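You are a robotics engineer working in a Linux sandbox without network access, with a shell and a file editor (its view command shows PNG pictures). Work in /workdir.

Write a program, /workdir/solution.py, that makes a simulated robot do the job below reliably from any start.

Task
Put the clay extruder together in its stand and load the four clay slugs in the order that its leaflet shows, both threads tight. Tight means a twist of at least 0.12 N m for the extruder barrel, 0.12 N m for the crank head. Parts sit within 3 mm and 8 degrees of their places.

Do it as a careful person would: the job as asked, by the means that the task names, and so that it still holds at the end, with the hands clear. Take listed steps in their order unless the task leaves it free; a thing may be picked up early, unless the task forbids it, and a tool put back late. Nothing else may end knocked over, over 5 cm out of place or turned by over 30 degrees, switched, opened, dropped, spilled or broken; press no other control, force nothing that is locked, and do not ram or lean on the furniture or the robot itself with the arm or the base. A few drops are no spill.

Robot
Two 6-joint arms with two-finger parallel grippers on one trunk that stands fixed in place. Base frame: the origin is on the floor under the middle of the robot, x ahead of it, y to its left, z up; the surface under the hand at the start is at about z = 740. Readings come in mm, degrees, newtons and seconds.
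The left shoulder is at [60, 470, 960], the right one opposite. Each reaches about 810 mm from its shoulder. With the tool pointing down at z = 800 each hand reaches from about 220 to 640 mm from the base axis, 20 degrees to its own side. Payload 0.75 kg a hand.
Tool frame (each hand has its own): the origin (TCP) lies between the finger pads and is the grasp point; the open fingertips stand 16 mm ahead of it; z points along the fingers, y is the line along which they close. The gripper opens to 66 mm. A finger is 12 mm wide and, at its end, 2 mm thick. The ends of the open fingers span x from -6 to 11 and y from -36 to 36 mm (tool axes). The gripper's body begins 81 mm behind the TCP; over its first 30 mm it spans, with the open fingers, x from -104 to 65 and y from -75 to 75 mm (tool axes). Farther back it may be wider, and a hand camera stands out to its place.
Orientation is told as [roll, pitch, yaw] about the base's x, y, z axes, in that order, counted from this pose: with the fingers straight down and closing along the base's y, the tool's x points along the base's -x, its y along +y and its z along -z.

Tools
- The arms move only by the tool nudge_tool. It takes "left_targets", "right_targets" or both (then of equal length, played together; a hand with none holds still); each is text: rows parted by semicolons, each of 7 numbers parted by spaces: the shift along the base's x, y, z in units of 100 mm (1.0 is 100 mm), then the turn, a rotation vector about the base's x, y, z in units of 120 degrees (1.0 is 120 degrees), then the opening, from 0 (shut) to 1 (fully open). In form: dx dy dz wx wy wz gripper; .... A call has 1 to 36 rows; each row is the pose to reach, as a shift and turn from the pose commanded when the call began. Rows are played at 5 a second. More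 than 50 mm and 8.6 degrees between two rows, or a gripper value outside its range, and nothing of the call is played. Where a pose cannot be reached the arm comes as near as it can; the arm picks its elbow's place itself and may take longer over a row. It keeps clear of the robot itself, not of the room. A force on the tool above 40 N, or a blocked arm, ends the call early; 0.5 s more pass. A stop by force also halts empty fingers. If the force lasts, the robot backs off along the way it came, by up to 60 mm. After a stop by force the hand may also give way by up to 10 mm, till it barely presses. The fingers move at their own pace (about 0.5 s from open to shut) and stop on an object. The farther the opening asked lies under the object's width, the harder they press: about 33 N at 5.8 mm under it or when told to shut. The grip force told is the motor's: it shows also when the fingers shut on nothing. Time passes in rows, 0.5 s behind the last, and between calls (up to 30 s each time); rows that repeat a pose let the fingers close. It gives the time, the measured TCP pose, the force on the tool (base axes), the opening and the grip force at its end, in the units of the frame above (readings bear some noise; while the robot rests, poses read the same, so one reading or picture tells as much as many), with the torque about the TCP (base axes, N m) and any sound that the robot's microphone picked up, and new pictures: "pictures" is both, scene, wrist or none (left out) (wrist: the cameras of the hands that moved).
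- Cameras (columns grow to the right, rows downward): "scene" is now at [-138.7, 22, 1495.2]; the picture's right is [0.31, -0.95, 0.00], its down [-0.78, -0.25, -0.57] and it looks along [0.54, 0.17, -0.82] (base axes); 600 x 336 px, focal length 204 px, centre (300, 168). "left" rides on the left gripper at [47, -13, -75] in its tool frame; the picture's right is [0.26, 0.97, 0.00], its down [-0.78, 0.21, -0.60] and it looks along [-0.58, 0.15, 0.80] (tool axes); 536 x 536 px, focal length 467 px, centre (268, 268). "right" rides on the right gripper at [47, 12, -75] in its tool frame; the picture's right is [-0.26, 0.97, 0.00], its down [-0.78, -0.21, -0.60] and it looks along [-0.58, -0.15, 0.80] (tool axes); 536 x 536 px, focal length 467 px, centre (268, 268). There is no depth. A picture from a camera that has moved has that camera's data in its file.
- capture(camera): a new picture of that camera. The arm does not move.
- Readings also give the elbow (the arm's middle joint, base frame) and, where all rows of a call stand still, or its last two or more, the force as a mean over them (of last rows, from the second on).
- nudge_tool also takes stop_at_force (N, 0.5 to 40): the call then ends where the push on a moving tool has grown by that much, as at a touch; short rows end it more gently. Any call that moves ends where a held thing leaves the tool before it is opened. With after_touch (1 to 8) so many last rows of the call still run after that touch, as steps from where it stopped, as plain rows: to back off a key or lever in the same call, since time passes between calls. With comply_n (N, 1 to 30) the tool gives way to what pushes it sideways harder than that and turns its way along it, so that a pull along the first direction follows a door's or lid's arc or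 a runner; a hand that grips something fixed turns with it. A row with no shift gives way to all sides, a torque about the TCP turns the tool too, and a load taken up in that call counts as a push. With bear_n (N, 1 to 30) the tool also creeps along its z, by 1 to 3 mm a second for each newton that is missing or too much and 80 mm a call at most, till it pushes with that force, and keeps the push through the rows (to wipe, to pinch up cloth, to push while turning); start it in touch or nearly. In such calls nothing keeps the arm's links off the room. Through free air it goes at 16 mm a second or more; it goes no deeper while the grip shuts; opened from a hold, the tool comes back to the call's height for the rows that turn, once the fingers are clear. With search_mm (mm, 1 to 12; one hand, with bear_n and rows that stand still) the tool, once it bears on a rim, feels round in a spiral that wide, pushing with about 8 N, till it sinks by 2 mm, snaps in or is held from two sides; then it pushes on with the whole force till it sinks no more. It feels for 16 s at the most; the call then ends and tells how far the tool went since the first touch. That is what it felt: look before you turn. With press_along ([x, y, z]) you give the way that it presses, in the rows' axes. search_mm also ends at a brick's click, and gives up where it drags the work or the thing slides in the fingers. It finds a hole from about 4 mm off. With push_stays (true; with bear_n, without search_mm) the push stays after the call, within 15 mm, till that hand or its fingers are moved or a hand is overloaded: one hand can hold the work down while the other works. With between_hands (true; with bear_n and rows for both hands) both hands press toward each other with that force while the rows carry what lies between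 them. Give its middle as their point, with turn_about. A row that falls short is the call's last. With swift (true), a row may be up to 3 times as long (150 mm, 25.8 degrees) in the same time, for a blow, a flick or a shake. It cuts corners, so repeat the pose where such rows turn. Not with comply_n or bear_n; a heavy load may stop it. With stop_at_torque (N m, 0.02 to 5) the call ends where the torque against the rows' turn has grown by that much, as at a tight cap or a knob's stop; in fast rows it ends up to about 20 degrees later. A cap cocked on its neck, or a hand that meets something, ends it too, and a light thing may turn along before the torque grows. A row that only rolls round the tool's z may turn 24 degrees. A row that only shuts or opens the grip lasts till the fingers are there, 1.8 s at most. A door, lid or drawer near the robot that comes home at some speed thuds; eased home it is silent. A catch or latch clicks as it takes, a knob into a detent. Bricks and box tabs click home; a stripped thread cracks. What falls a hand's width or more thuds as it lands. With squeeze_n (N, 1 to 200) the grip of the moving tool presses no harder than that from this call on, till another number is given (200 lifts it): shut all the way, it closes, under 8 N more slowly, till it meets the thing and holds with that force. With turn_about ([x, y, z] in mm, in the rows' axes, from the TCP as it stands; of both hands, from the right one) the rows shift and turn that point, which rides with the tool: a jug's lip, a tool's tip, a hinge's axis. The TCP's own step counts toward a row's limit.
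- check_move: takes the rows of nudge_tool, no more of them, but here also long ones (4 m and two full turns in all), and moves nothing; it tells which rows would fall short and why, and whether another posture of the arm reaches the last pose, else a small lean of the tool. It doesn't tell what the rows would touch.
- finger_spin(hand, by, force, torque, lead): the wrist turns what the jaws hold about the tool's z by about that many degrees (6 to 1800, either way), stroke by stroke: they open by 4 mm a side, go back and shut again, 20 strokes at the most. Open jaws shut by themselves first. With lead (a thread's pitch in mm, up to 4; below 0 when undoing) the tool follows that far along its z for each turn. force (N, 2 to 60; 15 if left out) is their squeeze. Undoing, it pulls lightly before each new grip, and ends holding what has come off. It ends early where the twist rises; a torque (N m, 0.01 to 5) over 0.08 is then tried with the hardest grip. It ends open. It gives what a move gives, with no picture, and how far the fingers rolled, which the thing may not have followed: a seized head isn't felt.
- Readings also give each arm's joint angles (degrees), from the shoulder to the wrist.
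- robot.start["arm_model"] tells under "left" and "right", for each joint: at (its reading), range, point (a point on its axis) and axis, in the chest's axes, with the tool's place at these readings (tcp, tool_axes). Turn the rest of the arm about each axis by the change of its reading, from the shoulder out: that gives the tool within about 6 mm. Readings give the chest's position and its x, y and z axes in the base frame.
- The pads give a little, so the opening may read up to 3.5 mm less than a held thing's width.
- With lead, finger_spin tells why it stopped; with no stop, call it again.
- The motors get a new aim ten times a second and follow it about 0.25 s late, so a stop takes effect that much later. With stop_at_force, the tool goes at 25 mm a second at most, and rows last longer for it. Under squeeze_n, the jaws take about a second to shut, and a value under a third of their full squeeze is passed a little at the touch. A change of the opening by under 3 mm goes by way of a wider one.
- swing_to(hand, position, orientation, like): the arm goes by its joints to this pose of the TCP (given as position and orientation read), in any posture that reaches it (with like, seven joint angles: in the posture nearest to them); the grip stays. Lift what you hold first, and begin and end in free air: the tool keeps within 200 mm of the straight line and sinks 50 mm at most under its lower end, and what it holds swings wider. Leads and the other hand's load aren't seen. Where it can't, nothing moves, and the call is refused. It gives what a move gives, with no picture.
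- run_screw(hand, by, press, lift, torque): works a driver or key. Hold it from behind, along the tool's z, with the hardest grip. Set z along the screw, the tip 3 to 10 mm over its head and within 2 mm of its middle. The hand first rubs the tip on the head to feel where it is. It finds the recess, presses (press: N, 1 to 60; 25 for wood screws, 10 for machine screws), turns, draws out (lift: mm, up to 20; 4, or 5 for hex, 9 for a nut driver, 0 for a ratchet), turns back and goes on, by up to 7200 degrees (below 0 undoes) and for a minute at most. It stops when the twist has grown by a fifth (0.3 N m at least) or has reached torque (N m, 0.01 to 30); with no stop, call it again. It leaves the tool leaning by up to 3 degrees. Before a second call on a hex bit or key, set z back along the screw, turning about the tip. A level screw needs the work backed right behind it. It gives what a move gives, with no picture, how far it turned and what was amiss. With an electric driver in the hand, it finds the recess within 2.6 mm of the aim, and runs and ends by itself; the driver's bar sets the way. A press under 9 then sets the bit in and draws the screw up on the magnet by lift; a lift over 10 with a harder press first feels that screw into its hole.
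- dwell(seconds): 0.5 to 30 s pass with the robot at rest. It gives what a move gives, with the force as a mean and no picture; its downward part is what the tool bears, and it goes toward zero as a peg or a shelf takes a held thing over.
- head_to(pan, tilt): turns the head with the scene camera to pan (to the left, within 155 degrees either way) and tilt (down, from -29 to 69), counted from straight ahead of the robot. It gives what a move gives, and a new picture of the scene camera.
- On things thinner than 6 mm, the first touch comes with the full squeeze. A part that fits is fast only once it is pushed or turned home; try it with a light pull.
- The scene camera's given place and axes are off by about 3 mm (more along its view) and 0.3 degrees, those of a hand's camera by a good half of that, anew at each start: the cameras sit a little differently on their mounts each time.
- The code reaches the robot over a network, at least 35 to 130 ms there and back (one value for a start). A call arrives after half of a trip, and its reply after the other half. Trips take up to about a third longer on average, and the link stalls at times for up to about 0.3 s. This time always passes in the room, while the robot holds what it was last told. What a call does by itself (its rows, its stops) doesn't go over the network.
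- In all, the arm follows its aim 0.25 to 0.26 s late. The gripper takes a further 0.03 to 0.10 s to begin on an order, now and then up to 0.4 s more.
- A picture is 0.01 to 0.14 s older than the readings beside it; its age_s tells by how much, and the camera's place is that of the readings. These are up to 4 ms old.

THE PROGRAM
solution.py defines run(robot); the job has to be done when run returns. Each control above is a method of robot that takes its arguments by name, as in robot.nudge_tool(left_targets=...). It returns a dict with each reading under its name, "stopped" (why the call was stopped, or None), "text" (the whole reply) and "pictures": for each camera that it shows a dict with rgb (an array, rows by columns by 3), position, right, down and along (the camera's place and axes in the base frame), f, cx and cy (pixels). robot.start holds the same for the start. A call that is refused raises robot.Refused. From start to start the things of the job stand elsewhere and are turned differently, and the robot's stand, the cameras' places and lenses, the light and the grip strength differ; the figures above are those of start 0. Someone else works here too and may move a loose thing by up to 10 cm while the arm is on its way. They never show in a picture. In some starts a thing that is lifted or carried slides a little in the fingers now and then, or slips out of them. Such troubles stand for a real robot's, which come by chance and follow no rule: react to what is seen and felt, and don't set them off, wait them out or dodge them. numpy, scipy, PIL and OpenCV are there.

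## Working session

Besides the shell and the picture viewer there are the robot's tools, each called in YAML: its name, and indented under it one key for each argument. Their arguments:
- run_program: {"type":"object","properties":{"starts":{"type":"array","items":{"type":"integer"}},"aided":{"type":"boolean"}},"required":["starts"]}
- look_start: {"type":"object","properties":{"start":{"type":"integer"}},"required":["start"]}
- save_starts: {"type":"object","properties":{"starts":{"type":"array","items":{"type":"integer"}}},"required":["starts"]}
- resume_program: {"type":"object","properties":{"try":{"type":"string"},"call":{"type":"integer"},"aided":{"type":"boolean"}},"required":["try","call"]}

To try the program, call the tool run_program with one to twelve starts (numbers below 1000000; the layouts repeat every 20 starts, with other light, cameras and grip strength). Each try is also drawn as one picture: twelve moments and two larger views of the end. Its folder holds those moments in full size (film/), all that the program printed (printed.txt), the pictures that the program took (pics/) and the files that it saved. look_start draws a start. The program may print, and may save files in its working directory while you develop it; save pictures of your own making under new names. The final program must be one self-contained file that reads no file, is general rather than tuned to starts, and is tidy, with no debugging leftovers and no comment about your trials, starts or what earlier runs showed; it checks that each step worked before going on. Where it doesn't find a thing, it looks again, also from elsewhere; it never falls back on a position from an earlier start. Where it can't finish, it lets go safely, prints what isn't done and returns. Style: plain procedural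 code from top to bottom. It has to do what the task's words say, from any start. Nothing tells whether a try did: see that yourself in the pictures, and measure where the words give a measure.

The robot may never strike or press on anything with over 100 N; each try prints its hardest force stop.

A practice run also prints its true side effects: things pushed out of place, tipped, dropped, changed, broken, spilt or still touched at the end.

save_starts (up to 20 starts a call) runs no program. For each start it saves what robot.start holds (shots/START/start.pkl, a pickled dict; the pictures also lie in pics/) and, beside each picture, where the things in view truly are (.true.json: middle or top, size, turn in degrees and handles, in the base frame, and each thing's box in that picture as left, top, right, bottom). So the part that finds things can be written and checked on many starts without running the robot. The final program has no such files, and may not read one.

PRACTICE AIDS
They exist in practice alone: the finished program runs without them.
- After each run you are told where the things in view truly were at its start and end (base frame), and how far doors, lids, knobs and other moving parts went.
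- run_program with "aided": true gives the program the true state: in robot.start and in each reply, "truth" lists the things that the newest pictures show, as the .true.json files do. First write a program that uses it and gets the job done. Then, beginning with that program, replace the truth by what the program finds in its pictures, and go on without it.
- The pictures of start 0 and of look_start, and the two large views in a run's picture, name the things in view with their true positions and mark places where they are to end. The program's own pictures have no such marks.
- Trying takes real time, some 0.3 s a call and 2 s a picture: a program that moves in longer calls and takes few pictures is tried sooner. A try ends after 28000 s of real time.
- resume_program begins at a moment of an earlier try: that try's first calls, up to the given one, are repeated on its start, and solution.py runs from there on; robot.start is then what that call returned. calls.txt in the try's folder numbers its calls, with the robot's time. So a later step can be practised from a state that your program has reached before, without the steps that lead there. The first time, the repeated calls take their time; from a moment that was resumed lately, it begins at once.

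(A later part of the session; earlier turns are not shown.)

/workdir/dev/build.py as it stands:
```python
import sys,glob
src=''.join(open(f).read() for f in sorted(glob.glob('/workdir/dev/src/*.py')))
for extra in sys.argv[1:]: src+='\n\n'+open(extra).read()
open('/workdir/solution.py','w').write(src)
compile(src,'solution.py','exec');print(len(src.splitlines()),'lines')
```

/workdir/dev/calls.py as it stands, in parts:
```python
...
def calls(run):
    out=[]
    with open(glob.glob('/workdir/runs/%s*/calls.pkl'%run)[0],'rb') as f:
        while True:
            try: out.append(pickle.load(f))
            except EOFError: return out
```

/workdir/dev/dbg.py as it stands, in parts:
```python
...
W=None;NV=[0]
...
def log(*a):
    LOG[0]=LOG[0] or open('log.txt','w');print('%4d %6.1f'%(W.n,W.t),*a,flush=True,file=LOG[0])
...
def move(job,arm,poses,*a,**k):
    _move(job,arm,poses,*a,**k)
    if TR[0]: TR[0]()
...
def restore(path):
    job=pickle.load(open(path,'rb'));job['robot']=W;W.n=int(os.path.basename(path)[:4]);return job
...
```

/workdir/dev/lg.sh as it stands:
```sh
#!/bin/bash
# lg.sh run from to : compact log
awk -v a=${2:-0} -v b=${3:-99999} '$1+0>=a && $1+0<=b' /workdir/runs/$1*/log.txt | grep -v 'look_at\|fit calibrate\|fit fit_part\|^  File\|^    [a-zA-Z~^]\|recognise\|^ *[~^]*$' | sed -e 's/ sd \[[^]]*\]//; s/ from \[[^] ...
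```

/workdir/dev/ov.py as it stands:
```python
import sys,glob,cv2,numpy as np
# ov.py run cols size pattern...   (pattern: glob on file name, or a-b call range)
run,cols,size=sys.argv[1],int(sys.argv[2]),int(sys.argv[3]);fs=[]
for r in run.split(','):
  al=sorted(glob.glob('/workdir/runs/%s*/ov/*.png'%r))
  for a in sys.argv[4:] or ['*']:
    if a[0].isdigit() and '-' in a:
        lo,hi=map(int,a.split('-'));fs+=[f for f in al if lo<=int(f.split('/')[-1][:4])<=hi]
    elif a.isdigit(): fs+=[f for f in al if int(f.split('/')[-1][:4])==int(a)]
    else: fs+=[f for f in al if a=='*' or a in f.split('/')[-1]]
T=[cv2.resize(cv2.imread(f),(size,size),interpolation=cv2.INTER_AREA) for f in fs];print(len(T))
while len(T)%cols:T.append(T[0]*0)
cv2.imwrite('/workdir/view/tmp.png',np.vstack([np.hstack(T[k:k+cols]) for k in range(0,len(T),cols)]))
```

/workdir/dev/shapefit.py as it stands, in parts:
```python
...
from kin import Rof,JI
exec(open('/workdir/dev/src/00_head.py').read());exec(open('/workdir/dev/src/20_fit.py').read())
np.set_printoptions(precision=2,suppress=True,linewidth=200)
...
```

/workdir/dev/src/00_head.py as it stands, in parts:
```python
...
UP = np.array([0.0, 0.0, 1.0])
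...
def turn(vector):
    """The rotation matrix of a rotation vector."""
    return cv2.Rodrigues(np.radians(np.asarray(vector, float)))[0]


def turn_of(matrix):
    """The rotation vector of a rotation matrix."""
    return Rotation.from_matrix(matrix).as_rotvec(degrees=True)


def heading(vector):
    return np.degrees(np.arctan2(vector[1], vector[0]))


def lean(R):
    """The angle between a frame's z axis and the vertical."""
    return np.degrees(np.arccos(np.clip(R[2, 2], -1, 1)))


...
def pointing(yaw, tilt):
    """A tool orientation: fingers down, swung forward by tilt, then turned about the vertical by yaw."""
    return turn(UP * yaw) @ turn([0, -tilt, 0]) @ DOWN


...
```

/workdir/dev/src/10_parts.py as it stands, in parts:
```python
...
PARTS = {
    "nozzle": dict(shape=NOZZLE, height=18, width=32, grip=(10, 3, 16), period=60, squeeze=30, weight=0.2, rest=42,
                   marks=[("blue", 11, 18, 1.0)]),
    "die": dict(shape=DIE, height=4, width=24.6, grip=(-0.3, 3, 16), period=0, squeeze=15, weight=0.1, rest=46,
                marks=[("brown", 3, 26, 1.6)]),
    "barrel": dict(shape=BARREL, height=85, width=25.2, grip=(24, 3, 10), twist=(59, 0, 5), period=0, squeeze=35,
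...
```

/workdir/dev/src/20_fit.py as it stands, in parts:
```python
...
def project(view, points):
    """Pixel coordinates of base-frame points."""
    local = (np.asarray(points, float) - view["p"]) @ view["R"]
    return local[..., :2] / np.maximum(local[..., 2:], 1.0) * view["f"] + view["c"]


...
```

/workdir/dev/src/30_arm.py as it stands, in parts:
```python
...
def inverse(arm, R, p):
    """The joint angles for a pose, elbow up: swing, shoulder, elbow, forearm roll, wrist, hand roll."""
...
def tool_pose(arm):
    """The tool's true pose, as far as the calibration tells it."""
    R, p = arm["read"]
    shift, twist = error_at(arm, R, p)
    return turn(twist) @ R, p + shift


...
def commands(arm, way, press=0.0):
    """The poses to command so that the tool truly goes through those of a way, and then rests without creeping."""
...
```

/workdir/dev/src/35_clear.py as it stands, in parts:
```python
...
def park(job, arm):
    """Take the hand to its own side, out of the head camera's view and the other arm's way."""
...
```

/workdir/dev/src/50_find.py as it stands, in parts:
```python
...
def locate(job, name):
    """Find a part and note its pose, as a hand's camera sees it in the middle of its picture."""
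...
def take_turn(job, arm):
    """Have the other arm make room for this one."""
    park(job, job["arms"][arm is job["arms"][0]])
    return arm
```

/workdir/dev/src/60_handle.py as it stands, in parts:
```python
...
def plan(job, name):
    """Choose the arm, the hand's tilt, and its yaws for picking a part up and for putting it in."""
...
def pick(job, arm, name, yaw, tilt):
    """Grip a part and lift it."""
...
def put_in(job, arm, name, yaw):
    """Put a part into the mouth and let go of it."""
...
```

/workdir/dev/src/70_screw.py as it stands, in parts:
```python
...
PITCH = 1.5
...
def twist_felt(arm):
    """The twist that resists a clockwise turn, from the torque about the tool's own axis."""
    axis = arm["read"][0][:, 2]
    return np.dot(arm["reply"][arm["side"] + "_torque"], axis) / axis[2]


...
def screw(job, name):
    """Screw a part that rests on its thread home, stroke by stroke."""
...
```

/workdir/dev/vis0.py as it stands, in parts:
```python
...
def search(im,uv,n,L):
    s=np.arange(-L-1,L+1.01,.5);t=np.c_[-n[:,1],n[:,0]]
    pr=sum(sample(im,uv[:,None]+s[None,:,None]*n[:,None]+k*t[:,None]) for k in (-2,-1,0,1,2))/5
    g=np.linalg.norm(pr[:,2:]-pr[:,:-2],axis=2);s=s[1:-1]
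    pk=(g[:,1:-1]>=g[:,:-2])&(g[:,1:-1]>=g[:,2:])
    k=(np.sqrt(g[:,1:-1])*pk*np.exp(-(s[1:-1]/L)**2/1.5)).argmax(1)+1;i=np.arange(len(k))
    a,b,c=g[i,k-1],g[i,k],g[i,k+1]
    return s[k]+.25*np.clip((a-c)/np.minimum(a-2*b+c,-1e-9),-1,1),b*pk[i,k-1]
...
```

```bash
cd /workdir; cat > dev/an19.py <<'E'
import pickle,numpy as np,sys,glob
np.set_printoptions(precision=2,suppress=True,linewidth=200)
exec(open('dev/src/00_head.py').read())
def load(f):
    f=open(f,'rb');o=[]
    while 1:
        try:o.append(pickle.load(f))
        except EOFError:return o
C=load('runs/%s/calls.pkl'%sys.argv[1]);z=float(sys.argv[2]);a0=None
for rng in sys.argv[3:]:
  lo,hi=map(int,rng.split('-'));a0=None
  for c in C:
    if lo<=c['n']<=hi and c['op']<36:
        R,p=c['true'];ax=p+R[:,2]*z;a0=ax if a0 is None else a0;Rr=c['read'][0];y=R[:,1];fw=np.cross(y,UP);M=np.array([fw,y,UP])
        print(c['n'],c['rows'],'yaw %4.0f'%(heading(y)-90),'tw %5.2f'%(np.array(c['T'])@Rr[:,2]/Rr[2,2]),'d6 %5.2f'%(c['qc'][5]-c['qr'][5]),'d4 %5.2f'%(c['qc'][3]-c['qr'][3]),'dev(f,y,z)',(M@(ax-a0)).round(1),'padtilt %5.2f'%np.degrees(y[2]),'tilt %.1f'%(180-lean(R)),'F',(M@c['F']).round(0),'T',M@c['T'],c['op'])
  print()
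E
python3 dev/an19.py 019_start3 5 300-346; python3 dev/an19.py 019_start3 11 645-692 766-780
```

```text
300 3 yaw  -16 tw -0.06 d6 -0.10 d4  0.21 dev(f,y,z) [0. 0. 0.] padtilt -0.14 tilt 19.9 F [-2. -6. -2.] T [ 0.23 -0.18  0.04] 26.7
309 2 yaw -248 tw -0.00 d6  0.04 d4  0.23 dev(f,y,z) [-4.  -1.4  0.2] padtilt -0.05 tilt 19.8 F [ 0. -3.  0.] T [0.24 0.01 0.07] 26.9
310 2 yaw -252 tw -0.02 d6  0.71 d4 -0.49 dev(f,y,z) [-4.3 -0.9  0.1] padtilt -0.34 tilt 19.9 F [ 13. -30.   6.] T [ 0.41 -0.05  0.11] 26.9
311 2 yaw -260 tw -0.04 d6  0.35 d4 -0.15 dev(f,y,z) [-4.  -1.3 -0.2] padtilt -0.35 tilt 19.7 F [ 16. -26.   6.] T [0.47 0.06 0.1 ] 26.6
312 2 yaw -268 tw -0.09 d6  0.24 d4 -0.45 dev(f,y,z) [-3.9 -2.  -0.3] padtilt  0.05 tilt 19.8 F [ 18. -22.   6.] T [0.47 0.13 0.06] 26.6
313 2 yaw   84 tw -0.04 d6  0.42 d4 -0.41 dev(f,y,z) [-3.3 -2.  -0.7] padtilt  0.03 tilt 19.8 F [ 20. -18.   4.] T [0.48 0.22 0.11] 26.6
314 2 yaw   76 tw -0.07 d6  0.56 d4 -0.47 dev(f,y,z) [-3.4 -2.2 -0.7] padtilt  0.00 tilt 19.9 F [ 22. -14.   5.] T [0.4  0.18 0.05] 26.6
315 2 yaw   68 tw -0.02 d6  0.82 d4 -0.66 dev(f,y,z) [-3.  -2.5 -0.8] padtilt  0.22 tilt 19.8 F [ 24. -11.   5.] T [0.34 0.26 0.08] 26.6
316 2 yaw   60 tw -0.10 d6  0.20 d4 -0.25 dev(f,y,z) [-2.6 -2.2 -1. ] padtilt  0.06 tilt 19.9 F [24. -6.  5.] T [0.33 0.32 0.  ] 26.6
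317 2 yaw   52 tw -0.06 d6  0.37 d4 -0.25 dev(f,y,z) [-2.1 -2.4 -1.2] padtilt  0.10 tilt 19.6 F [23. -2.  6.] T [0.25 0.45 0.01] 26.6
318 2 yaw   44 tw -0.01 d6  0.56 d4 -0.49 dev(f,y,z) [-2.3 -2.4 -1.2] padtilt  0.28 tilt 19.4 F [-15.  -1.  -5.] T [ 0.16 -0.51  0.06] 26.6
319 2 yaw   36 tw -0.05 d6  0.38 d4 -0.09 dev(f,y,z) [-1.1 -2.3 -1.1] padtilt -0.04 tilt 19.4 F [-24.  -6.  11.] T [ 0.25 -0.23  0.05] 26.6
320 2 yaw   28 tw -0.03 d6  0.39 d4 -0.05 dev(f,y,z) [-0.8 -2.1 -1.1] padtilt -0.05 tilt 19.5 F [-22.  -9.  10.] T [ 0.28 -0.28  0.08] 26.6
321 2 yaw   20 tw  0.03 d6  0.70 d4 -0.20 dev(f,y,z) [-0.3 -1.7 -1.3] padtilt -0.05 tilt 19.4 F [-21. -12.  10.] T [ 0.24 -0.22  0.13] 26.6
322 2 yaw   12 tw -0.02 d6  0.66 d4 -0.15 dev(f,y,z) [-0.2 -1.4 -1.3] padtilt -0.01 tilt 19.5 F [-18. -15.   9.] T [ 0.32 -0.22  0.11] 26.6
323 2 yaw    4 tw -0.00 d6  0.46 d4  0.18 dev(f,y,z) [-0.4 -1.3 -1.3] padtilt -0.02 tilt 19.8 F [-17. -18.  10.] T [ 0.35 -0.09  0.14] 26.6
324 2 yaw   -3 tw  0.00 d6  0.95 d4 -0.18 dev(f,y,z) [ 0.3 -0.6 -1.2] padtilt -0.05 tilt 19.4 F [-15. -22.   9.] T [ 0.35 -0.13  0.14] 26.6
325 2 yaw  -11 tw  0.08 d6  0.67 d4  0.16 dev(f,y,z) [ 0.1 -0.2 -1.2] padtilt -0.09 tilt 19.6 F [-11. -23.   8.] T [ 0.35 -0.16  0.22] 26.6
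326 1 yaw  -15 tw  0.09 d6  0.83 d4  0.01 dev(f,y,z) [-0.   0.  -1.2] padtilt -0.06 tilt 19.5 F [-11. -25.   8.] T [ 0.38 -0.08  0.24] 26.6
327 3 yaw  -15 tw  0.01 d6  0.28 d4 -0.00 dev(f,y,z) [-0.1  0.   2. ] padtilt  0.03 tilt 19.5 F [-10. -28.  -4.] T [ 0.28 -0.2   0.13] 26.6
336 2 yaw -248 tw -0.00 d6  0.15 d4  0.21 dev(f,y,z) [-2.  -2.4  2.7] padtilt -0.61 tilt 20.0 F [ 4. -9.  4.] T [0.36 0.27 0.11] 27.5
337 2 yaw -252 tw -0.01 d6  0.53 d4 -0.46 dev(f,y,z) [-1.5 -1.8  2.6] padtilt -0.88 tilt 20.3 F [ 11. -27.  10.] T [ 0.58 -0.04  0.17] 26.8
338 2 yaw -259 tw  0.12 d6  0.81 d4 -0.34 dev(f,y,z) [-1.1 -2.   2.4] padtilt -0.81 tilt 20.1 F [ 14. -22.   6.] T [ 0.46 -0.04  0.27] 26.8
339 4 yaw -259 tw  0.10 d6  0.71 d4 -0.32 dev(f,y,z) [-1.1 -2.   2.5] padtilt -0.81 tilt 20.1 F [ 11. -17.   5.] T [ 0.43 -0.01  0.23] 26.8
340 2 yaw -267 tw  0.20 d6  1.17 d4 -0.42 dev(f,y,z) [-0.6 -2.   2.2] padtilt -0.91 tilt 20.3 F [ 14. -16.   6.] T [ 0.36 -0.08  0.32] 26.8
341 4 yaw -267 tw  0.15 d6  0.97 d4 -0.28 dev(f,y,z) [-0.5 -1.9  2.3] padtilt -0.91 tilt 20.2 F [ 7. -8.  3.] T [ 0.1  -0.22  0.19] 26.8
342 1 yaw   89 tw  0.14 d6  0.74 d4 -0.11 dev(f,y,z) [-0.1 -2.1  2.1] padtilt -0.83 tilt 20.0 F [ 19. -20.   8.] T [0.51 0.07 0.3 ] 26.8
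343 4 yaw   89 tw  0.15 d6  0.63 d4  0.05 dev(f,y,z) [-0.1 -2.   2.2] padtilt -0.93 tilt 19.9 F [ 16. -18.   6.] T [0.54 0.1  0.32] 26.8
344 1 yaw   86 tw  0.55 d6  2.15 d4 -0.11 dev(f,y,z) [-0.1 -1.8  2. ] padtilt -1.54 tilt 20.2 F [ 19. -19.   6.] T [0.47 0.21 0.69] 26.9
345 4 yaw   86 tw  0.52 d6  1.80 d4 -0.03 dev(f,y,z) [-0.1 -1.8  2. ] padtilt -1.52 tilt 20.2 F [ 18. -18.   7.] T [0.41 0.2  0.64] 26.9
346 3 yaw   86 tw  0.25 d6  0.46 d4  0.21 dev(f,y,z) [-0.1 -1.7  2. ] padtilt -1.73 tilt 20.3 F [ 2. -3.  3.] T [0.16 0.27 0.29] 26.9

645 3 yaw  -23 tw  0.15 d6  0.07 d4 -0.20 dev(f,y,z) [0. 0. 0.] padtilt  0.17 tilt 35.9 F [ 2. 18.  0.] T [-0.45  0.04 -0.21] 33.0
655 2 yaw -240 tw -0.09 d6  0.14 d4  0.32 dev(f,y,z) [1.  1.  0.6] padtilt  0.04 tilt 35.8 F [-0.  3. -0.] T [ 0.07  0.   -0.04] 33.3
656 2 yaw -244 tw -0.00 d6  0.23 d4 -0.21 dev(f,y,z) [0.8 1.1 0.2] padtilt -0.11 tilt 35.7 F [  6. -31.   7.] T [ 0.31 -0.07  0.2 ] 33.3
657 2 yaw -252 tw  0.10 d6 -0.08 d4 -0.11 dev(f,y,z) [1.1 1.  0.1] padtilt  0.01 tilt 35.7 F [  8. -28.   6.] T [0.25 0.06 0.26] 33.3
658 2 yaw -260 tw -0.04 d6  0.37 d4 -0.53 dev(f,y,z) [1.1 1.2 0.1] padtilt -0.12 tilt 35.8 F [ 11. -23.   6.] T [ 0.37 -0.12  0.2 ] 33.3
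659 2 yaw -268 tw  0.01 d6  0.60 d4 -0.67 dev(f,y,z) [ 0.7  1.1 -0.1] padtilt  0.07 tilt 35.9 F [ 13. -21.   5.] T [ 0.29 -0.05  0.2 ] 33.3
660 2 yaw   84 tw -0.09 d6  0.48 d4 -0.67 dev(f,y,z) [ 0.3  1.3 -0.2] padtilt  0.02 tilt 36.0 F [ 15. -16.   4.] T [0.33 0.   0.13] 33.3
661 2 yaw   76 tw -0.10 d6  0.36 d4 -0.30 dev(f,y,z) [ 0.1  1.2 -0.5] padtilt  0.07 tilt 35.7 F [ 17. -13.   4.] T [0.32 0.15 0.12] 33.3
662 2 yaw   68 tw -0.05 d6  0.35 d4 -0.27 dev(f,y,z) [-0.   1.1 -0.7] padtilt  0.22 tilt 35.6 F [ 19. -11.   4.] T [0.29 0.19 0.14] 33.3
663 2 yaw   60 tw -0.10 d6  0.30 d4 -0.12 dev(f,y,z) [-0.1  0.7 -1. ] padtilt  0.19 tilt 35.5 F [19. -6.  4.] T [0.26 0.31 0.07] 33.3
664 2 yaw   52 tw -0.06 d6  0.26 d4 -0.17 dev(f,y,z) [-0.7  0.5 -1. ] padtilt  0.21 tilt 35.8 F [20. -3.  5.] T [0.13 0.4  0.03] 33.3
665 2 yaw   44 tw -0.04 d6  0.99 d4 -0.55 dev(f,y,z) [-0.1 -0.1 -1.4] padtilt  0.24 tilt 35.8 F [-14.  -3.   9.] T [ 0.15 -0.42  0.07] 33.3
666 2 yaw   36 tw -0.06 d6  0.45 d4 -0.04 dev(f,y,z) [ 0.6 -0.4 -1.4] padtilt  0.21 tilt 35.8 F [-15.  -5.  10.] T [ 0.23 -0.39  0.11] 32.9
667 2 yaw   28 tw -0.08 d6  0.32 d4  0.32 dev(f,y,z) [ 0.5 -0.6 -1.5] padtilt  0.16 tilt 35.9 F [-13.  -8.  10.] T [ 0.31 -0.28  0.16] 32.9
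668 2 yaw   20 tw -0.11 d6  0.55 d4  0.24 dev(f,y,z) [ 0.7 -0.4 -1.2] padtilt  0.05 tilt 35.7 F [-12. -11.  11.] T [ 0.38 -0.2   0.18] 32.9
669 2 yaw   12 tw -0.04 d6  0.35 d4  0.60 dev(f,y,z) [ 0.9 -0.3 -1.3] padtilt -0.02 tilt 35.9 F [-10. -13.  10.] T [ 0.33 -0.2   0.21] 32.9
670 2 yaw    4 tw -0.07 d6  1.10 d4  0.16 dev(f,y,z) [ 0.8 -0.3 -1.5] padtilt  0.02 tilt 35.6 F [-10. -16.  10.] T [ 0.37 -0.07  0.21] 32.9
671 2 yaw   -4 tw -0.08 d6  0.28 d4  0.89 dev(f,y,z) [ 0.8 -0.5 -1.4] padtilt -0.02 tilt 36.0 F [ -7. -18.  10.] T [0.4  0.05 0.23] 32.9
672 2 yaw  -12 tw -0.05 d6  0.40 d4  0.91 dev(f,y,z) [ 0.8 -0.4 -1.5] padtilt  0.10 tilt 36.0 F [ -5. -20.  10.] T [0.39 0.09 0.25] 32.9
673 2 yaw  -20 tw  0.12 d6  0.39 d4  1.19 dev(f,y,z) [ 0.6 -0.1 -1.5] padtilt  0.17 tilt 35.9 F [ -3. -24.  11.] T [ 0.22 -0.24  0.3 ] 32.9
674 4 yaw  -20 tw  0.12 d6  0.34 d4  1.19 dev(f,y,z) [ 0.5 -0.1 -1.5] padtilt  0.16 tilt 35.9 F [ -3. -22.  11.] T [ 0.23 -0.22  0.3 ] 32.9
675 1 yaw  -23 tw  0.10 d6  0.26 d4  1.10 dev(f,y,z) [ 0.5 -0.1 -1.4] padtilt  0.31 tilt 35.8 F [ -1. -24.  10.] T [ 0.25 -0.26  0.3 ] 32.9
676 3 yaw  -23 tw  0.20 d6  0.43 d4  0.20 dev(f,y,z) [ 0.3  0.  -1.6] padtilt  0.24 tilt 35.8 F [ 2. 22.  5.] T [-0.57  0.04 -0.25] 32.9
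684 2 yaw   14 tw -0.00 d6  0.46 d4 -0.34 dev(f,y,z) [ 0.7 -0.8  0.4] padtilt  0.12 tilt 36.1 F [11. 12.  1.] T [-0.3   0.33 -0.24] 33.1
685 2 yaw   11 tw -0.01 d6  0.29 d4  0.61 dev(f,y,z) [ 0.4 -0.7  0.4] padtilt -0.06 tilt 36.5 F [-13. -13.  10.] T [ 0.31 -0.08  0.23] 33.1
686 2 yaw    3 tw  0.01 d6  0.64 d4  0.21 dev(f,y,z) [ 0.9 -0.6  0.3] padtilt  0.22 tilt 36.3 F [-12. -16.   9.] T [ 0.28 -0.1   0.23] 33.1
687 2 yaw   -5 tw  0.05 d6  0.57 d4  0.24 dev(f,y,z) [ 0.8 -0.5  0.5] padtilt  0.20 tilt 36.2 F [-10. -20.   9.] T [ 0.22 -0.02  0.23] 33.1
688 2 yaw  -13 tw  0.16 d6  0.62 d4  0.45 dev(f,y,z) [ 0.5 -0.3  0.4] padtilt  0.16 tilt 36.3 F [ -8. -23.   8.] T [ 0.16 -0.04  0.29] 33.1
689 4 yaw  -13 tw  0.11 d6  0.53 d4  0.44 dev(f,y,z) [ 0.5 -0.3  0.4] padtilt  0.15 tilt 36.3 F [ -8. -22.   9.] T [ 0.2  -0.03  0.27] 33.1
690 2 yaw  -21 tw  0.21 d6  0.54 d4  0.63 dev(f,y,z) [ 0.7 -0.2  0.4] padtilt  0.29 tilt 36.2 F [ -5. -27.   9.] T [ 0.12 -0.2   0.31] 33.1
691 4 yaw  -21 tw  0.21 d6  0.49 d4  0.62 dev(f,y,z) [ 0.6 -0.1  0.4] padtilt  0.28 tilt 36.2 F [ -5. -25.   8.] T [ 0.11 -0.21  0.31] 33.1
692 3 yaw  -21 tw  0.16 d6  0.37 d4 -0.36 dev(f,y,z) [ 0.6 -0.2  0.2] padtilt  0.37 tilt 36.2 F [ 2. 28.  4.] T [-0.54  0.23 -0.27] 33.1

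766 3 yaw  -24 tw  0.09 d6  0.07 d4 -0.17 dev(f,y,z) [0. 0. 0.] padtilt -0.08 tilt 35.4 F [ 2. 14.  0.] T [-0.16 -0.17 -0.03] 33.0
773 2 yaw   12 tw  0.05 d6  0.21 d4 -0.34 dev(f,y,z) [ 0.4 -0.3  0.7] padtilt  0.25 tilt 36.1 F [-4. -5. -0.] T [ 0.16 -0.23  0.18] 33.1
774 2 yaw    8 tw  0.03 d6  0.61 d4  0.15 dev(f,y,z) [ 0.5 -0.2  0.5] padtilt  0.10 tilt 36.2 F [-13. -14.  11.] T [ 0.26 -0.1   0.23] 33.1
775 2 yaw    0 tw  0.06 d6  0.34 d4  0.62 dev(f,y,z) [ 0.5 -0.2  0.5] padtilt  0.17 tilt 36.5 F [-10. -17.   9.] T [ 0.22 -0.04  0.24] 33.1
776 2 yaw   -8 tw  0.14 d6  0.46 d4  0.73 dev(f,y,z) [0.3 0.1 0.5] padtilt  0.08 tilt 36.6 F [ -9. -21.  10.] T [0.2  0.06 0.3 ] 33.1
777 4 yaw   -8 tw  0.10 d6  0.43 d4  0.74 dev(f,y,z) [0.3 0.1 0.5] padtilt -0.01 tilt 36.6 F [ -9. -20.  10.] T [0.21 0.02 0.27] 33.1
778 2 yaw  -15 tw  0.27 d6  0.97 d4  0.85 dev(f,y,z) [0.5 0.3 0.5] padtilt  0.00 tilt 36.4 F [ -7. -25.  10.] T [ 0.13 -0.15  0.38] 33.1
779 4 yaw  -16 tw  0.31 d6  0.94 d4  0.82 dev(f,y,z) [0.7 0.4 0.6] padtilt -0.01 tilt 36.4 F [ -6. -24.  10.] T [ 0.14 -0.2   0.43] 33.1
780 3 yaw  -15 tw  0.10 d6  0.44 d4 -0.36 dev(f,y,z) [0.6 0.3 0.6] padtilt  0.00 tilt 36.4 F [0. 4. 1.] T [-0.33  0.07 -0.17] 33.1
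```

```bash
cd /workdir; python3 dev/ov.py 019_start3 5 380 snap; grep -n "^414\|^413\|^412" runs/019_start11/calls.txt | cut -c1-900
```

```text
13
412:412 738.5 s nudge_tool
413:413 739.3 s nudge_tool
414:414 742.5 s nudge_tool
```

View /workdir/view/tmp.png

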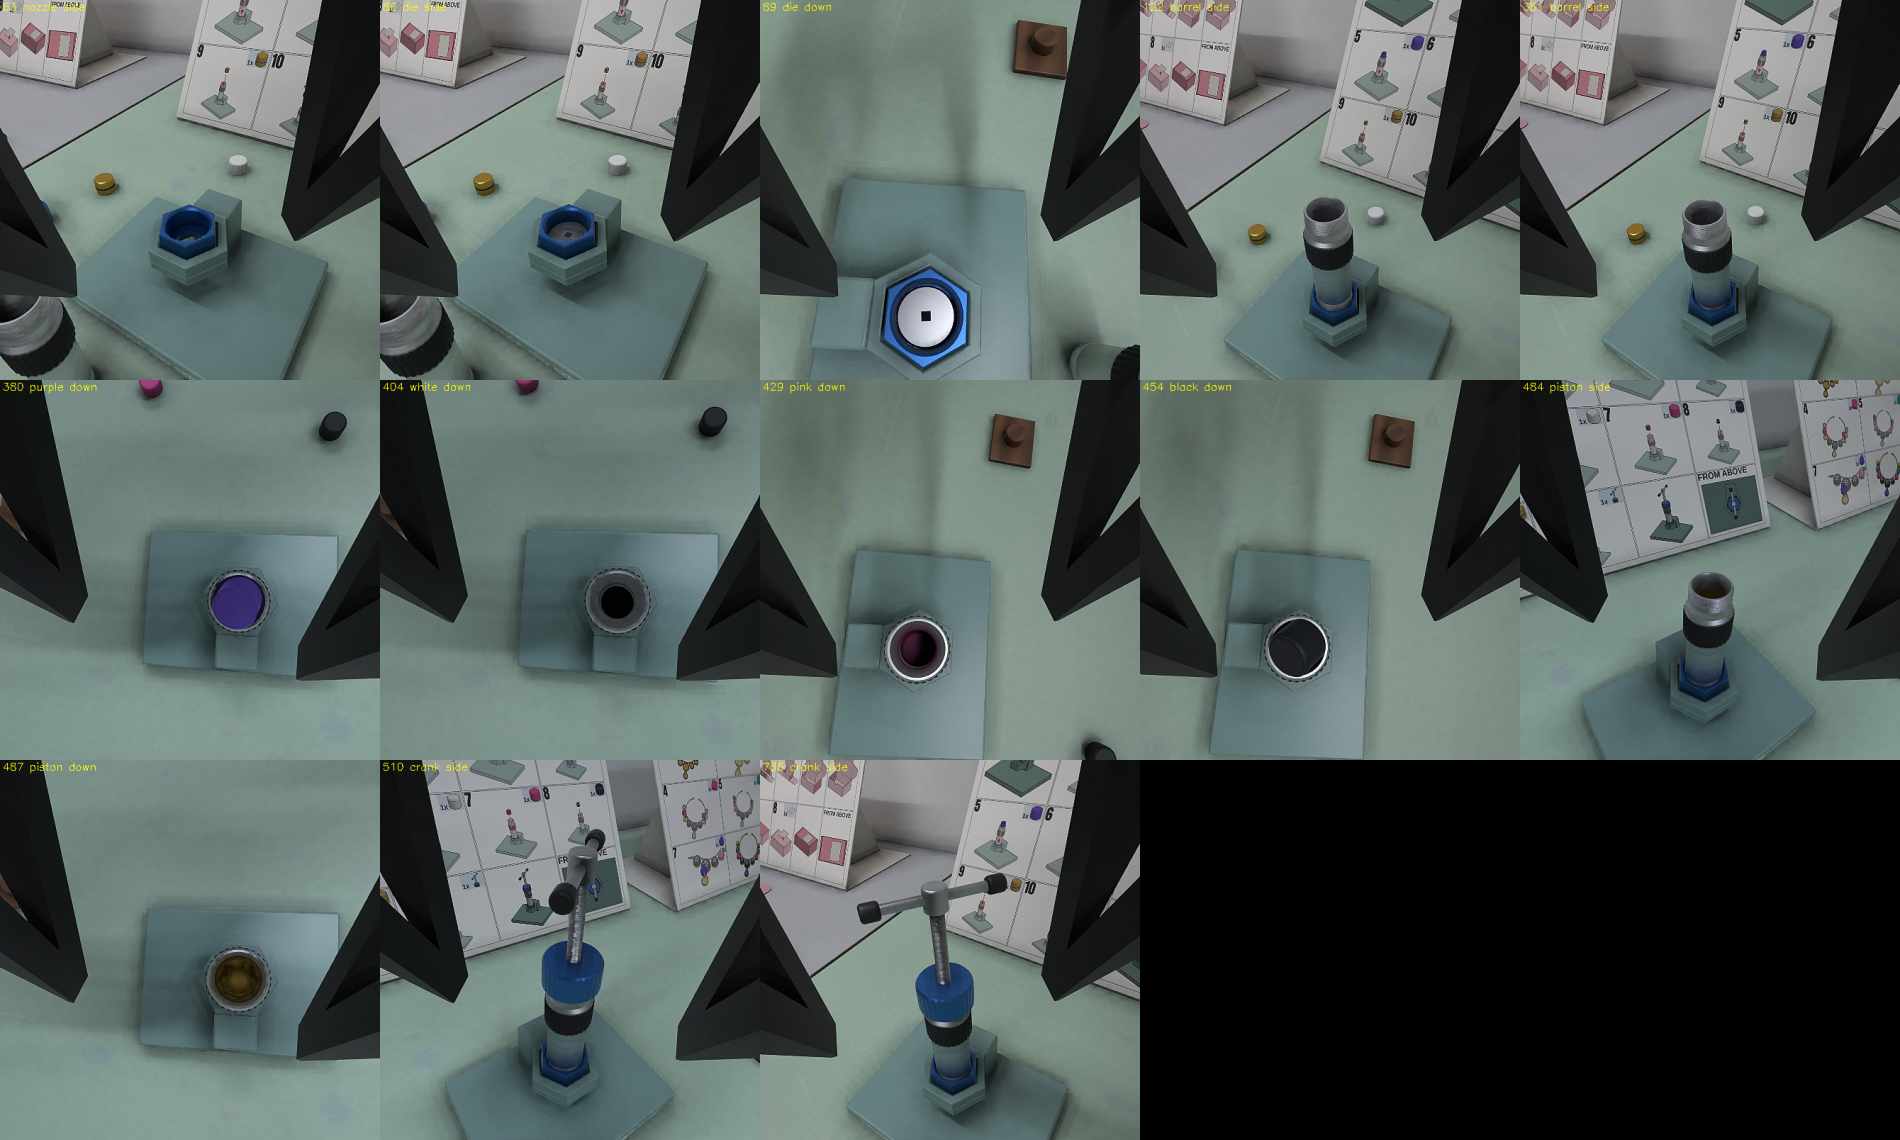

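```bash
cd /workdir; cat > dev/zoom.py <<'E'
import sys,glob,pickle,cv2,numpy as np
exec(open('dev/src/00_head.py').read());exec(open('dev/src/10_parts.py').read());exec(open('dev/src/20_fit.py').read())
T=[];cols=int(sys.argv[2]);key=sys.argv[3];z=float(sys.argv[4]);half=float(sys.argv[5]) if len(sys.argv)>5 else 22;S=int(sys.argv[6]) if len(sys.argv)>6 else 280
for r in sys.argv[1].split(','):
  for f in sorted(glob.glob('runs/%s*/views/*.pkl'%r)):
    v=pickle.load(open(f,'rb'))
    if key in v['who'] and 'stand' in v and not (key=='down' and 'die' in v['who']):
        P=v['stand'][1]+UP*z;c=project(v,P);h=half*v['f']/np.linalg.norm(P-v['p']);s=-S/(2*h)
        im=(255*(v['rgb'][...,::-1]/255.)**.6).astype(np.uint8)
        o=cv2.warpAffine(im,np.array([[s,0,S/2-c[0]*s],[0,s,S/2-c[1]*s]]),(S,S),flags=cv2.INTER_CUBIC);cv2.putText(o,f.split('/')[1][4:]+' '+v['who'],(3,14),0,.45,(0,255,255));T.append(o)
  while len(T)%cols and len(sys.argv)<8:T.append(T[0]*0)
while len(T)%cols:T.append(T[0]*0)
cv2.imwrite('view/tmp.png',np.vstack([np.hstack(T[k:k+cols]) for k in range(0,len(T),cols)]))
E
python3 dev/zoom.py 019_start3,019_start2,019_start11 5 down 135.5; for s in 3 2 11; do W=200 dev/lg.sh 019_start$s | grep -A300 "CHECKPOINT purple" | grep "plan \| down \|lower_into\|fingers 0"; done
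```

```text
 355 615.2 plan purple -> {arm=left tilt=20 pick_yaw=4.94 put_yaw=-49.18 comfort=9.44}
 362 628.1 fingers 0 -> 17.5 10.3
 374 650.6 down 0:-0.3,-0.7,-3.8
 374 650.6 lower_into left R[0.2 0.7 -49.2] [472.8 -8.7 878.7] 3.96 4.00 -> 3.81
 384 677.8 plan white -> {arm=left tilt=44 pick_yaw=-28.61 put_yaw=-29.18 comfort=2.44}
 389 689.1 fingers 0 -> 17.7 9.9
 398 704.9 down 0:-0.1,0.1,-2.7
 398 704.9 lower_into left R[0.1 1.2 -29.2] [472.6 -8.2 877.4] 2.94 4.00 -> 2.69
 408 732.0 plan pink -> {arm=right tilt=16 pick_yaw=98.87 put_yaw=48.03 comfort=9.56}
 414 744.6 fingers 0 -> 17.8 9.8
 423 762.2 down 0:-0.2,-0.2,0.2 0:-0.1,-0.6,-3.7
 423 762.2 lower_into right R[-0.1 0.4 48.] [473.5 -10.9 878.] 4.43 4.00 -> 3.72
 433 785.5 plan black -> {arm=right tilt=16 pick_yaw=63.07 put_yaw=48.03 comfort=10.00}
 440 804.9 fingers 0 -> 17.4 9.6
 448 820.0 down 0:0.4,-0.6,-2.4 0:-1.0,-1.4,-4.9
 448 820.0 lower_into right R[-0.1 0.4 48.] [473.7 -10.8 877.8] 4.19 4.00 -> 4.88
 458 843.2 plan piston -> {arm=left tilt=24 pick_yaw=-106.50 put_yaw=-49.18 comfort=9.18}
 464 856.0 fingers 0 -> 17.4 19.3
 478 879.0 down 0:-0.8,1.2,-3.5
 478 879.0 lower_into left R[0. 0.4 -49.2] [472.8 -8.5 877.7] 4.02 4.00 -> 3.49
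 491 909.0 plan crank -> {arm=left tilt=20 pick_yaw=-122.47 put_yaw=-49.18 comfort=9.08}
 496 926.2 fingers 0 -> 32.8 32.5
 504 943.6 down 0:-0.1,0.6,-3.2 0:-0.2,0.5,-6.2
 504 943.6 lower_into left R[-0.1 0.6 -49.2] [473.2 -8.9 878.4] 6.00 1.00 -> 6.22
 519 977.2 fingers 0 -> 33.0 32.9
 548 1017.1 fingers 0 -> 33.0 32.9
 563 1049.0 fingers 0 -> 33.6 32.9
 591 1087.3 fingers 0 -> 32.7 33.1
 610 1123.2 fingers 0 -> 33.2 32.9
 638 1162.1 fingers 0 -> 33.0 33.3
 655 1196.3 fingers 0 -> 33.3 33.4
 684 1236.6 fingers 0 -> 33.1 32.8
 702 1273.2 fingers 0 -> 33.4 32.8
 729 1309.5 fingers 0 -> 32.9 33.7
 746 1342.5 fingers 0 -> 33.1 32.8
 773 1378.9 fingers 0 -> 33.1 32.7
 313 560.5 plan purple -> {arm=left tilt=0 pick_yaw=-31.06 put_yaw=-43.00 comfort=10.00}
 322 575.6 fingers 0 -> 17.7 10.7
 331 594.8 down 0:-0.6,0.1,3.8 0.5:-1.1,0.6,-0.0 0.5:-0.3,0.5,-4.6
 331 594.8 lower_into left R[-0.4 0.4 -43.] [471.7 87. 875.7] 5.23 4.00 -> 4.58
 341 616.3 plan white -> {arm=left tilt=0 pick_yaw=-34.28 put_yaw=-43.00 comfort=10.00}
 348 628.6 fingers 0 -> 17.6 10.5
 367 658.9 down 0:-0.0,0.9,-1.4 0:0.8,0.1,-5.9 0:1.0,-0.1,-5.9 0.5:0.4,0.4,-3.3 1:1.5,-0.7,-6.1 1:0.9,0.5,-6.0 2:1.2,-0.4,-6.0 4:0.6,0.2,-6.0
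 367 658.9 lower_into left R[-0.4 0.5 -43.] [471.7 86.9 874.7] 7.45 4.00 -> 5.97
 377 679.7 plan pink -> {arm=left tilt=0 pick_yaw=-44.16 put_yaw=-43.00 comfort=10.00}
 387 695.9 fingers 0 -> 17.6 11.3
 398 717.4 down 0:0.0,1.0,-1.1 0:0.6,0.3,-5.5
 398 717.4 lower_into left R[-0.4 0.3 -43.] [471.7 86.8 875.2] 6.23 4.00 -> 5.46
 408 738.0 plan black -> {arm=left tilt=0 pick_yaw=-28.97 put_yaw=-43.00 comfort=10.00}
 415 750.5 fingers 0 -> 17.5 11.2
 428 774.6 down 0:-0.4,0.8,-1.1 0:-0.3,0.6,-6.4
 428 774.6 lower_into left R[-0.3 0.9 -43.] [471.9 87.4 876.6] 7.04 4.00 -> 6.38
 438 796.8 plan piston -> {arm=left tilt=28 pick_yaw=-57.18 put_yaw=-43.00 comfort=10.00}
 446 817.1 fingers 0 -> 17.5 17.9
 457 836.3 down 0:0.7,1.3,-1.4 0:1.3,1.0,-1.7 0.5:-0.1,1.1,-5.6
 457 836.3 lower_into left R[0. 0.5 -43.] [471.7 87.8 878.] 3.52 4.00 -> 5.61
 470 863.0 plan crank -> {arm=left tilt=8 pick_yaw=-31.36 put_yaw=-43.00 comfort=9.77}
 478 880.3 fingers 0 -> 32.6 31.1
 491 902.6 down 0:-0.7,1.1,-3.0 0:0.4,0.3,-6.4
 491 902.6 lower_into left R[-0.1 0.5 -43.] [471.4 87.4 878.4] 6.00 1.00 -> 6.38
 505 929.6 fingers 0 -> 33.0 31.0
 537 980.3 fingers 0 -> 32.7 30.9
 571 1033.2 fingers 0 -> 32.7 30.7
 606 1087.5 fingers 0 -> 32.7 31.0
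 640 1139.3 fingers 0 -> 32.9 30.7
 674 1193.7 fingers 0 -> 32.8 30.9
 708 1245.8 fingers 0 -> 32.7 31.2
 311 534.3 plan purple -> {arm=right tilt=0 pick_yaw=66.57 put_yaw=52.40 comfort=10.00}
 321 558.1 fingers 0 -> 17.4 9.6
 333 579.2 down 0:-1.2,-2.0,-0.2 0:-0.4,-1.4,-3.5 0:0.2,-0.4,-4.8 0:-0.2,-1.1,-5.6
 333 579.2 lower_into right R[0.1 0.3 52.4] [373.4 -64.5 879.5] 5.75 4.00 -> 5.58
 343 599.6 plan white -> {arm=right tilt=0 pick_yaw=-10.70 put_yaw=52.40 comfort=9.22}
 350 614.7 fingers 0 -> 17.5 9.7
 363 637.5 down 0:0.8,-0.4,-1.0 0:0.0,-0.1,-4.9 0:-0.0,0.3,-7.3
 363 637.5 lower_into right R[0.3 0.5 52.4] [373.3 -64.6 879.4] 6.98 4.00 -> 7.34
 373 657.7 plan pink -> {arm=right tilt=16 pick_yaw=67.33 put_yaw=52.40 comfort=10.00}
 379 676.4 fingers 0 -> 17.6 10.4
 395 701.9 down 0:-0.7,-1.3,-1.7 0:0.8,-0.2,-3.3 0:1.0,-0.5,-4.9 0:1.1,0.2,-4.9 0.5:1.0,0.1,-5.0 1:1.2,-0.1,-5.1 2:0.4,-0.6,-9.8
 395 701.9 lower_into right R[-0. 0.4 52.4] [373.4 -64.7 879.7] 7.20 4.00 -> 9.79
 405 722.5 plan black -> {arm=right tilt=0 pick_yaw=65.56 put_yaw=52.40 comfort=10.00}
 413 739.3 plan black -> {arm=right tilt=0 pick_yaw=65.55 put_yaw=52.40 comfort=10.00}
```

View /workdir/view/tmp.png

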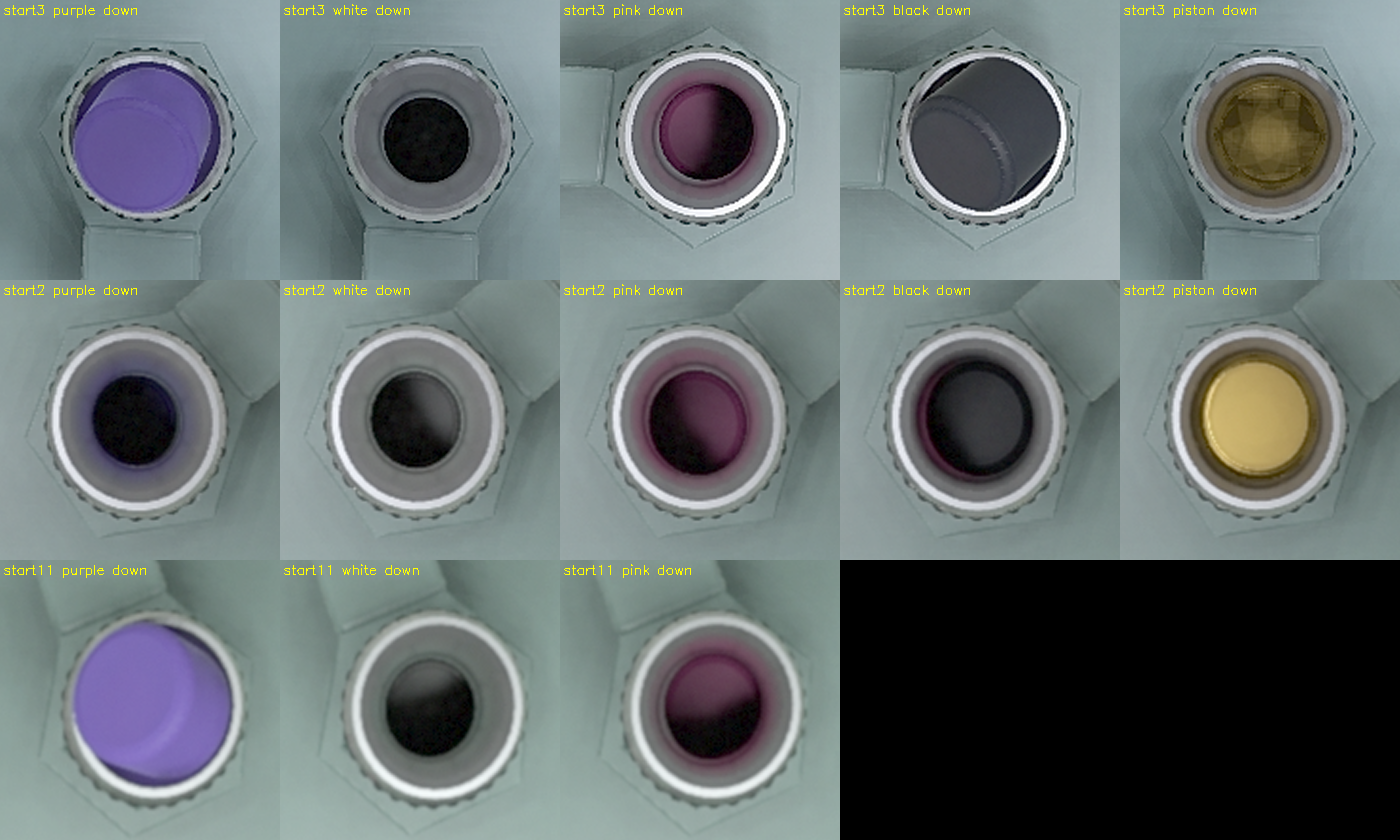

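```bash
cd /workdir; ls runs/019_start11/ck; cat > dev/e2.py <<'E'
import re,json
def tr(arm):
    t=arm['reply'].get('truth') or []
    if not tr.n: tr.n=1;log(str(t)[:600])
    o=[]
    for x in (t if isinstance(t,list) else t.get('things',[])):
        if any(k in x.get('name','') for k in('nozzle','barrel','crank')): o.append('%s %s %s'%(x['name'].split()[-1][:3],x.get('middle'),[v for k,v in x.items() if 'turn' in k]))
    return ' '.join(o)
tr.n=0
def stroke(job, arm, name, angle):
    R, p = tool_pose(arm)
    axis = p + R @ [PARTS[name]["twist"][1], 0, PARTS[name]["twist"][2]]
    way = [(turn(-UP * turned) @ R, axis + turn(-UP * turned) @ (p - axis) - UP * PITCH * turned / 360)
           for turned in np.arange(0, angle + 1, 2)]
    rows, twist = commands(arm, way, 3.0)[:-2], 0.0
    hist=[];k=0
    while k<len(rows) and twist < .42:
        fine=TOT[0]+2*k>LIM[name]
        k+=1 if fine else 4
        move(job, arm, [rows[min(k,len(rows))-1]] if fine else rows[k-4:k][1::2] or rows[-1:])
        if fine:
            move(job, arm, [arm["aim"]] * 5,pictures='wrist')
            twist = twist_felt(arm)
            log('tot',TOT[0]+2*k,'yaw %.1f'%(heading(tool_pose(arm)[0][:,1])-90),'tw %.2f'%twist,'d6 %.2f'%(inverse(arm,*arm['aim'])[5]-inverse(arm,*arm['read'])[5]),'op',arm['opening'],tr(arm))
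            hist.append(twist)
            if sum(h>.3 for h in hist)>=6: break
    TOT[0]+=2*k
    return twist if max(hist+[0])>.3 else 0.
TOT=[0];LIM=dict(barrel=985,crank=1050)
def probe(job):
    arm=job['arms'][1];R0,p0=arm['aim'];first=True
    for z in(760,880,980):
      for tilt in (0,-16,16):
        for yaw in(0,65,130,-65):
          out=[]
          for y in(0,-100,-200,-300):
            xs=list(range(330,90,-10));R=pointing(yaw,tilt)
            rows='; '.join(' '.join('%.5f'%v for v in[*(np.array([x,y,z])-p0)/100,*turn_of(R@R0.T)/120,1]) for x in xs)
            try: t=W.r.check_move(right_targets=rows)['text']
            except Exception as e: t='REF '+str(e)
            if first: log(t[:900]);first=False
            m=re.search(r'row (\d+)[^;]*?(body|itself|other arm|reach|posture)',t)
            out.append('%d:%s'%(xs[int(m.group(1))-1],m.group(2)) if m else t[:30])
          log('probe',z,tilt,yaw,out)
@guarded
def run(robot):
    job=restore('/workdir/runs/019_start11/ck/0122_barrel_in.pkl')
    for name in('barrel','crank'):
        TOT[0]=0
        if name=='crank':
            locate(job,name);c=plan(job,name);arm=take_turn(job,c['arm']);pick(job,arm,name,c['pick_yaw'],c['tilt']);put_in(job,arm,name,c['put_yaw'])
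        arm=screw(job,name)
        move(job, arm, [arm["aim"]] * 5,pictures='wrist');log('after',tr(arm))
    for arm in job['arms']: park(job,arm)
    probe(job)
E
python3 dev/build.py dev/dbg.py dev/e2.py
```

```text
0034_nozzle.pkl
0063_die.pkl
0090_barrel.pkl
0122_barrel_in.pkl
0307_purple.pkl
0339_white.pkl
0369_pink.pkl
0401_black.pkl
1328 lines
```

resume_program:
  try: "019_start11"
  call: 122
  aided: true

```text
start 11: the program ran to its end; ended at 1006 s after 655 calls; force stops 0; side effects: none; picture: runs/020_start11/film.png
truly, at the start (base frame, mm): extruder nozzle middle [492.0, -127.0, 749.0], turned -9.0 degrees; die disc middle [311.0, -198.0, 757.0], turned -105.0 degrees; purple clay slug middle [279.0, 29.0, 747.0], turned 128.0 degrees; pink clay slug middle [298.0, 93.0, 747.0], turned 103.0 degrees; brass piston middle [490.0, -177.0, 748.0], turned -103.0 degrees; extruder barrel middle [417.0, 118.0, 783.0], turned -132.0 degrees; crank head middle [489.0, 43.0, 779.0], turned -140.0 degrees; die rest middle [311.0, -198.0, 747.0], turned -105.0 degrees; extruder stand middle [375.0, -65.0, 765.0], turned -90.0 degrees; label middle [343.0, 273.0, 802.0], turned -90.0 degrees; round yellow stone middle [380.0, -385.0, 745.0], turned -105.0 degrees; oval teal stone middle [315.0, -385.0, 745.0], turned -90.0 degrees; extruder leaflet middle [666.0, -114.0, 873.0], turned -96.0 degrees; label stand middle [345.0, 273.0, 771.0], turned -90.0 degrees; purple teardrop stone middle [348.0, -434.0, 745.0], turned -115.0 degrees; square pink stone middle [415.0, -432.0, 745.0], turned -80.0 degrees
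truly, at the end (base frame, mm): black clay slug middle [231.0, -101.0, 747.0], turned 128.0 degrees; extruder barrel middle [375.0, -65.0, 833.0], turned 173.0 degrees; crank head middle [375.0, -65.0, 904.0], turned -149.0 degrees; purple teardrop stone middle [348.0, -434.0, 745.0], turned -115.0 degrees; pink mailer right back ear middle [371.0, 434.0, 741.0], turned to 0.0 degrees (shut 90.0, open 0.0); small daisy stone middle [280.0, -432.0, 745.0], turned -70.0 degrees; pink mailer right outer wall middle [293.0, 425.0, 741.0], turned to -0.0 degrees (shut 90.0, open 0.0); pink mailer back wall middle [373.0, 535.0, 741.0], turned to -0.0 degrees (shut 90.0, open 0.0); pink mailer middle [293.0, 535.0, 741.0], turned -90.0 degrees; square pink stone middle [415.0, -432.0, 745.0], turned -80.0 degrees; pink mailer right wall top middle [293.0, 394.0, 741.0], turned to -0.0 degrees (shut 90.0, open 0.0); round yellow stone middle [380.0, -385.0, 745.0], turned -105.0 degrees; label middle [343.0, 273.0, 802.0], turned -90.0 degrees; brass necklace middle [344.0, -590.0, 753.0], turned -90.0 degrees; pink mailer right inner wall middle [293.0, 363.0, 741.0], turned to -0.0 degrees (shut 90.0, open 0.0); setting pad middle [345.0, -590.0, 745.0], turned -90.0 degrees
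truly, parts that move: pink mailer right back ear turns from 90 (shut) to 0 (open) degrees: 0 at the start, 0 to 0 on the way, 0 at the end; pink mailer right outer wall turns from 90 (shut) to 0 (open) degrees: -0 at the start, -0 to -0 on the way, -0 at the end; pink mailer back wall turns from 90 (shut) to 0 (open) degrees: -0 at the start, -0 to -0 on the way, -0 at the end; pink mailer right inner wall turns from 90 (shut) to 0 (open) degrees: -0 at the start, -0 to -0 on the way, -0 at the end; pink mailer right front ear turns from 90 (shut) to 0 (open) degrees: -0 at the start, -0 to -0 on the way, -0 at the end; pink mailer right lid wing turns from 90 (shut) to 0 (open) degrees: 0 at the start, 0 to 0 on the way, 0 at the end; pink mailer right wall top turns from 90 (shut) to 0 (open) degrees: -0 at the start, -0 to -0 on the way, -0 at the end; pink mailer lid turns from 90 (shut) to 0 (open) degrees: -0 at the start, -0 to -0 on the way, -0 at the end
```

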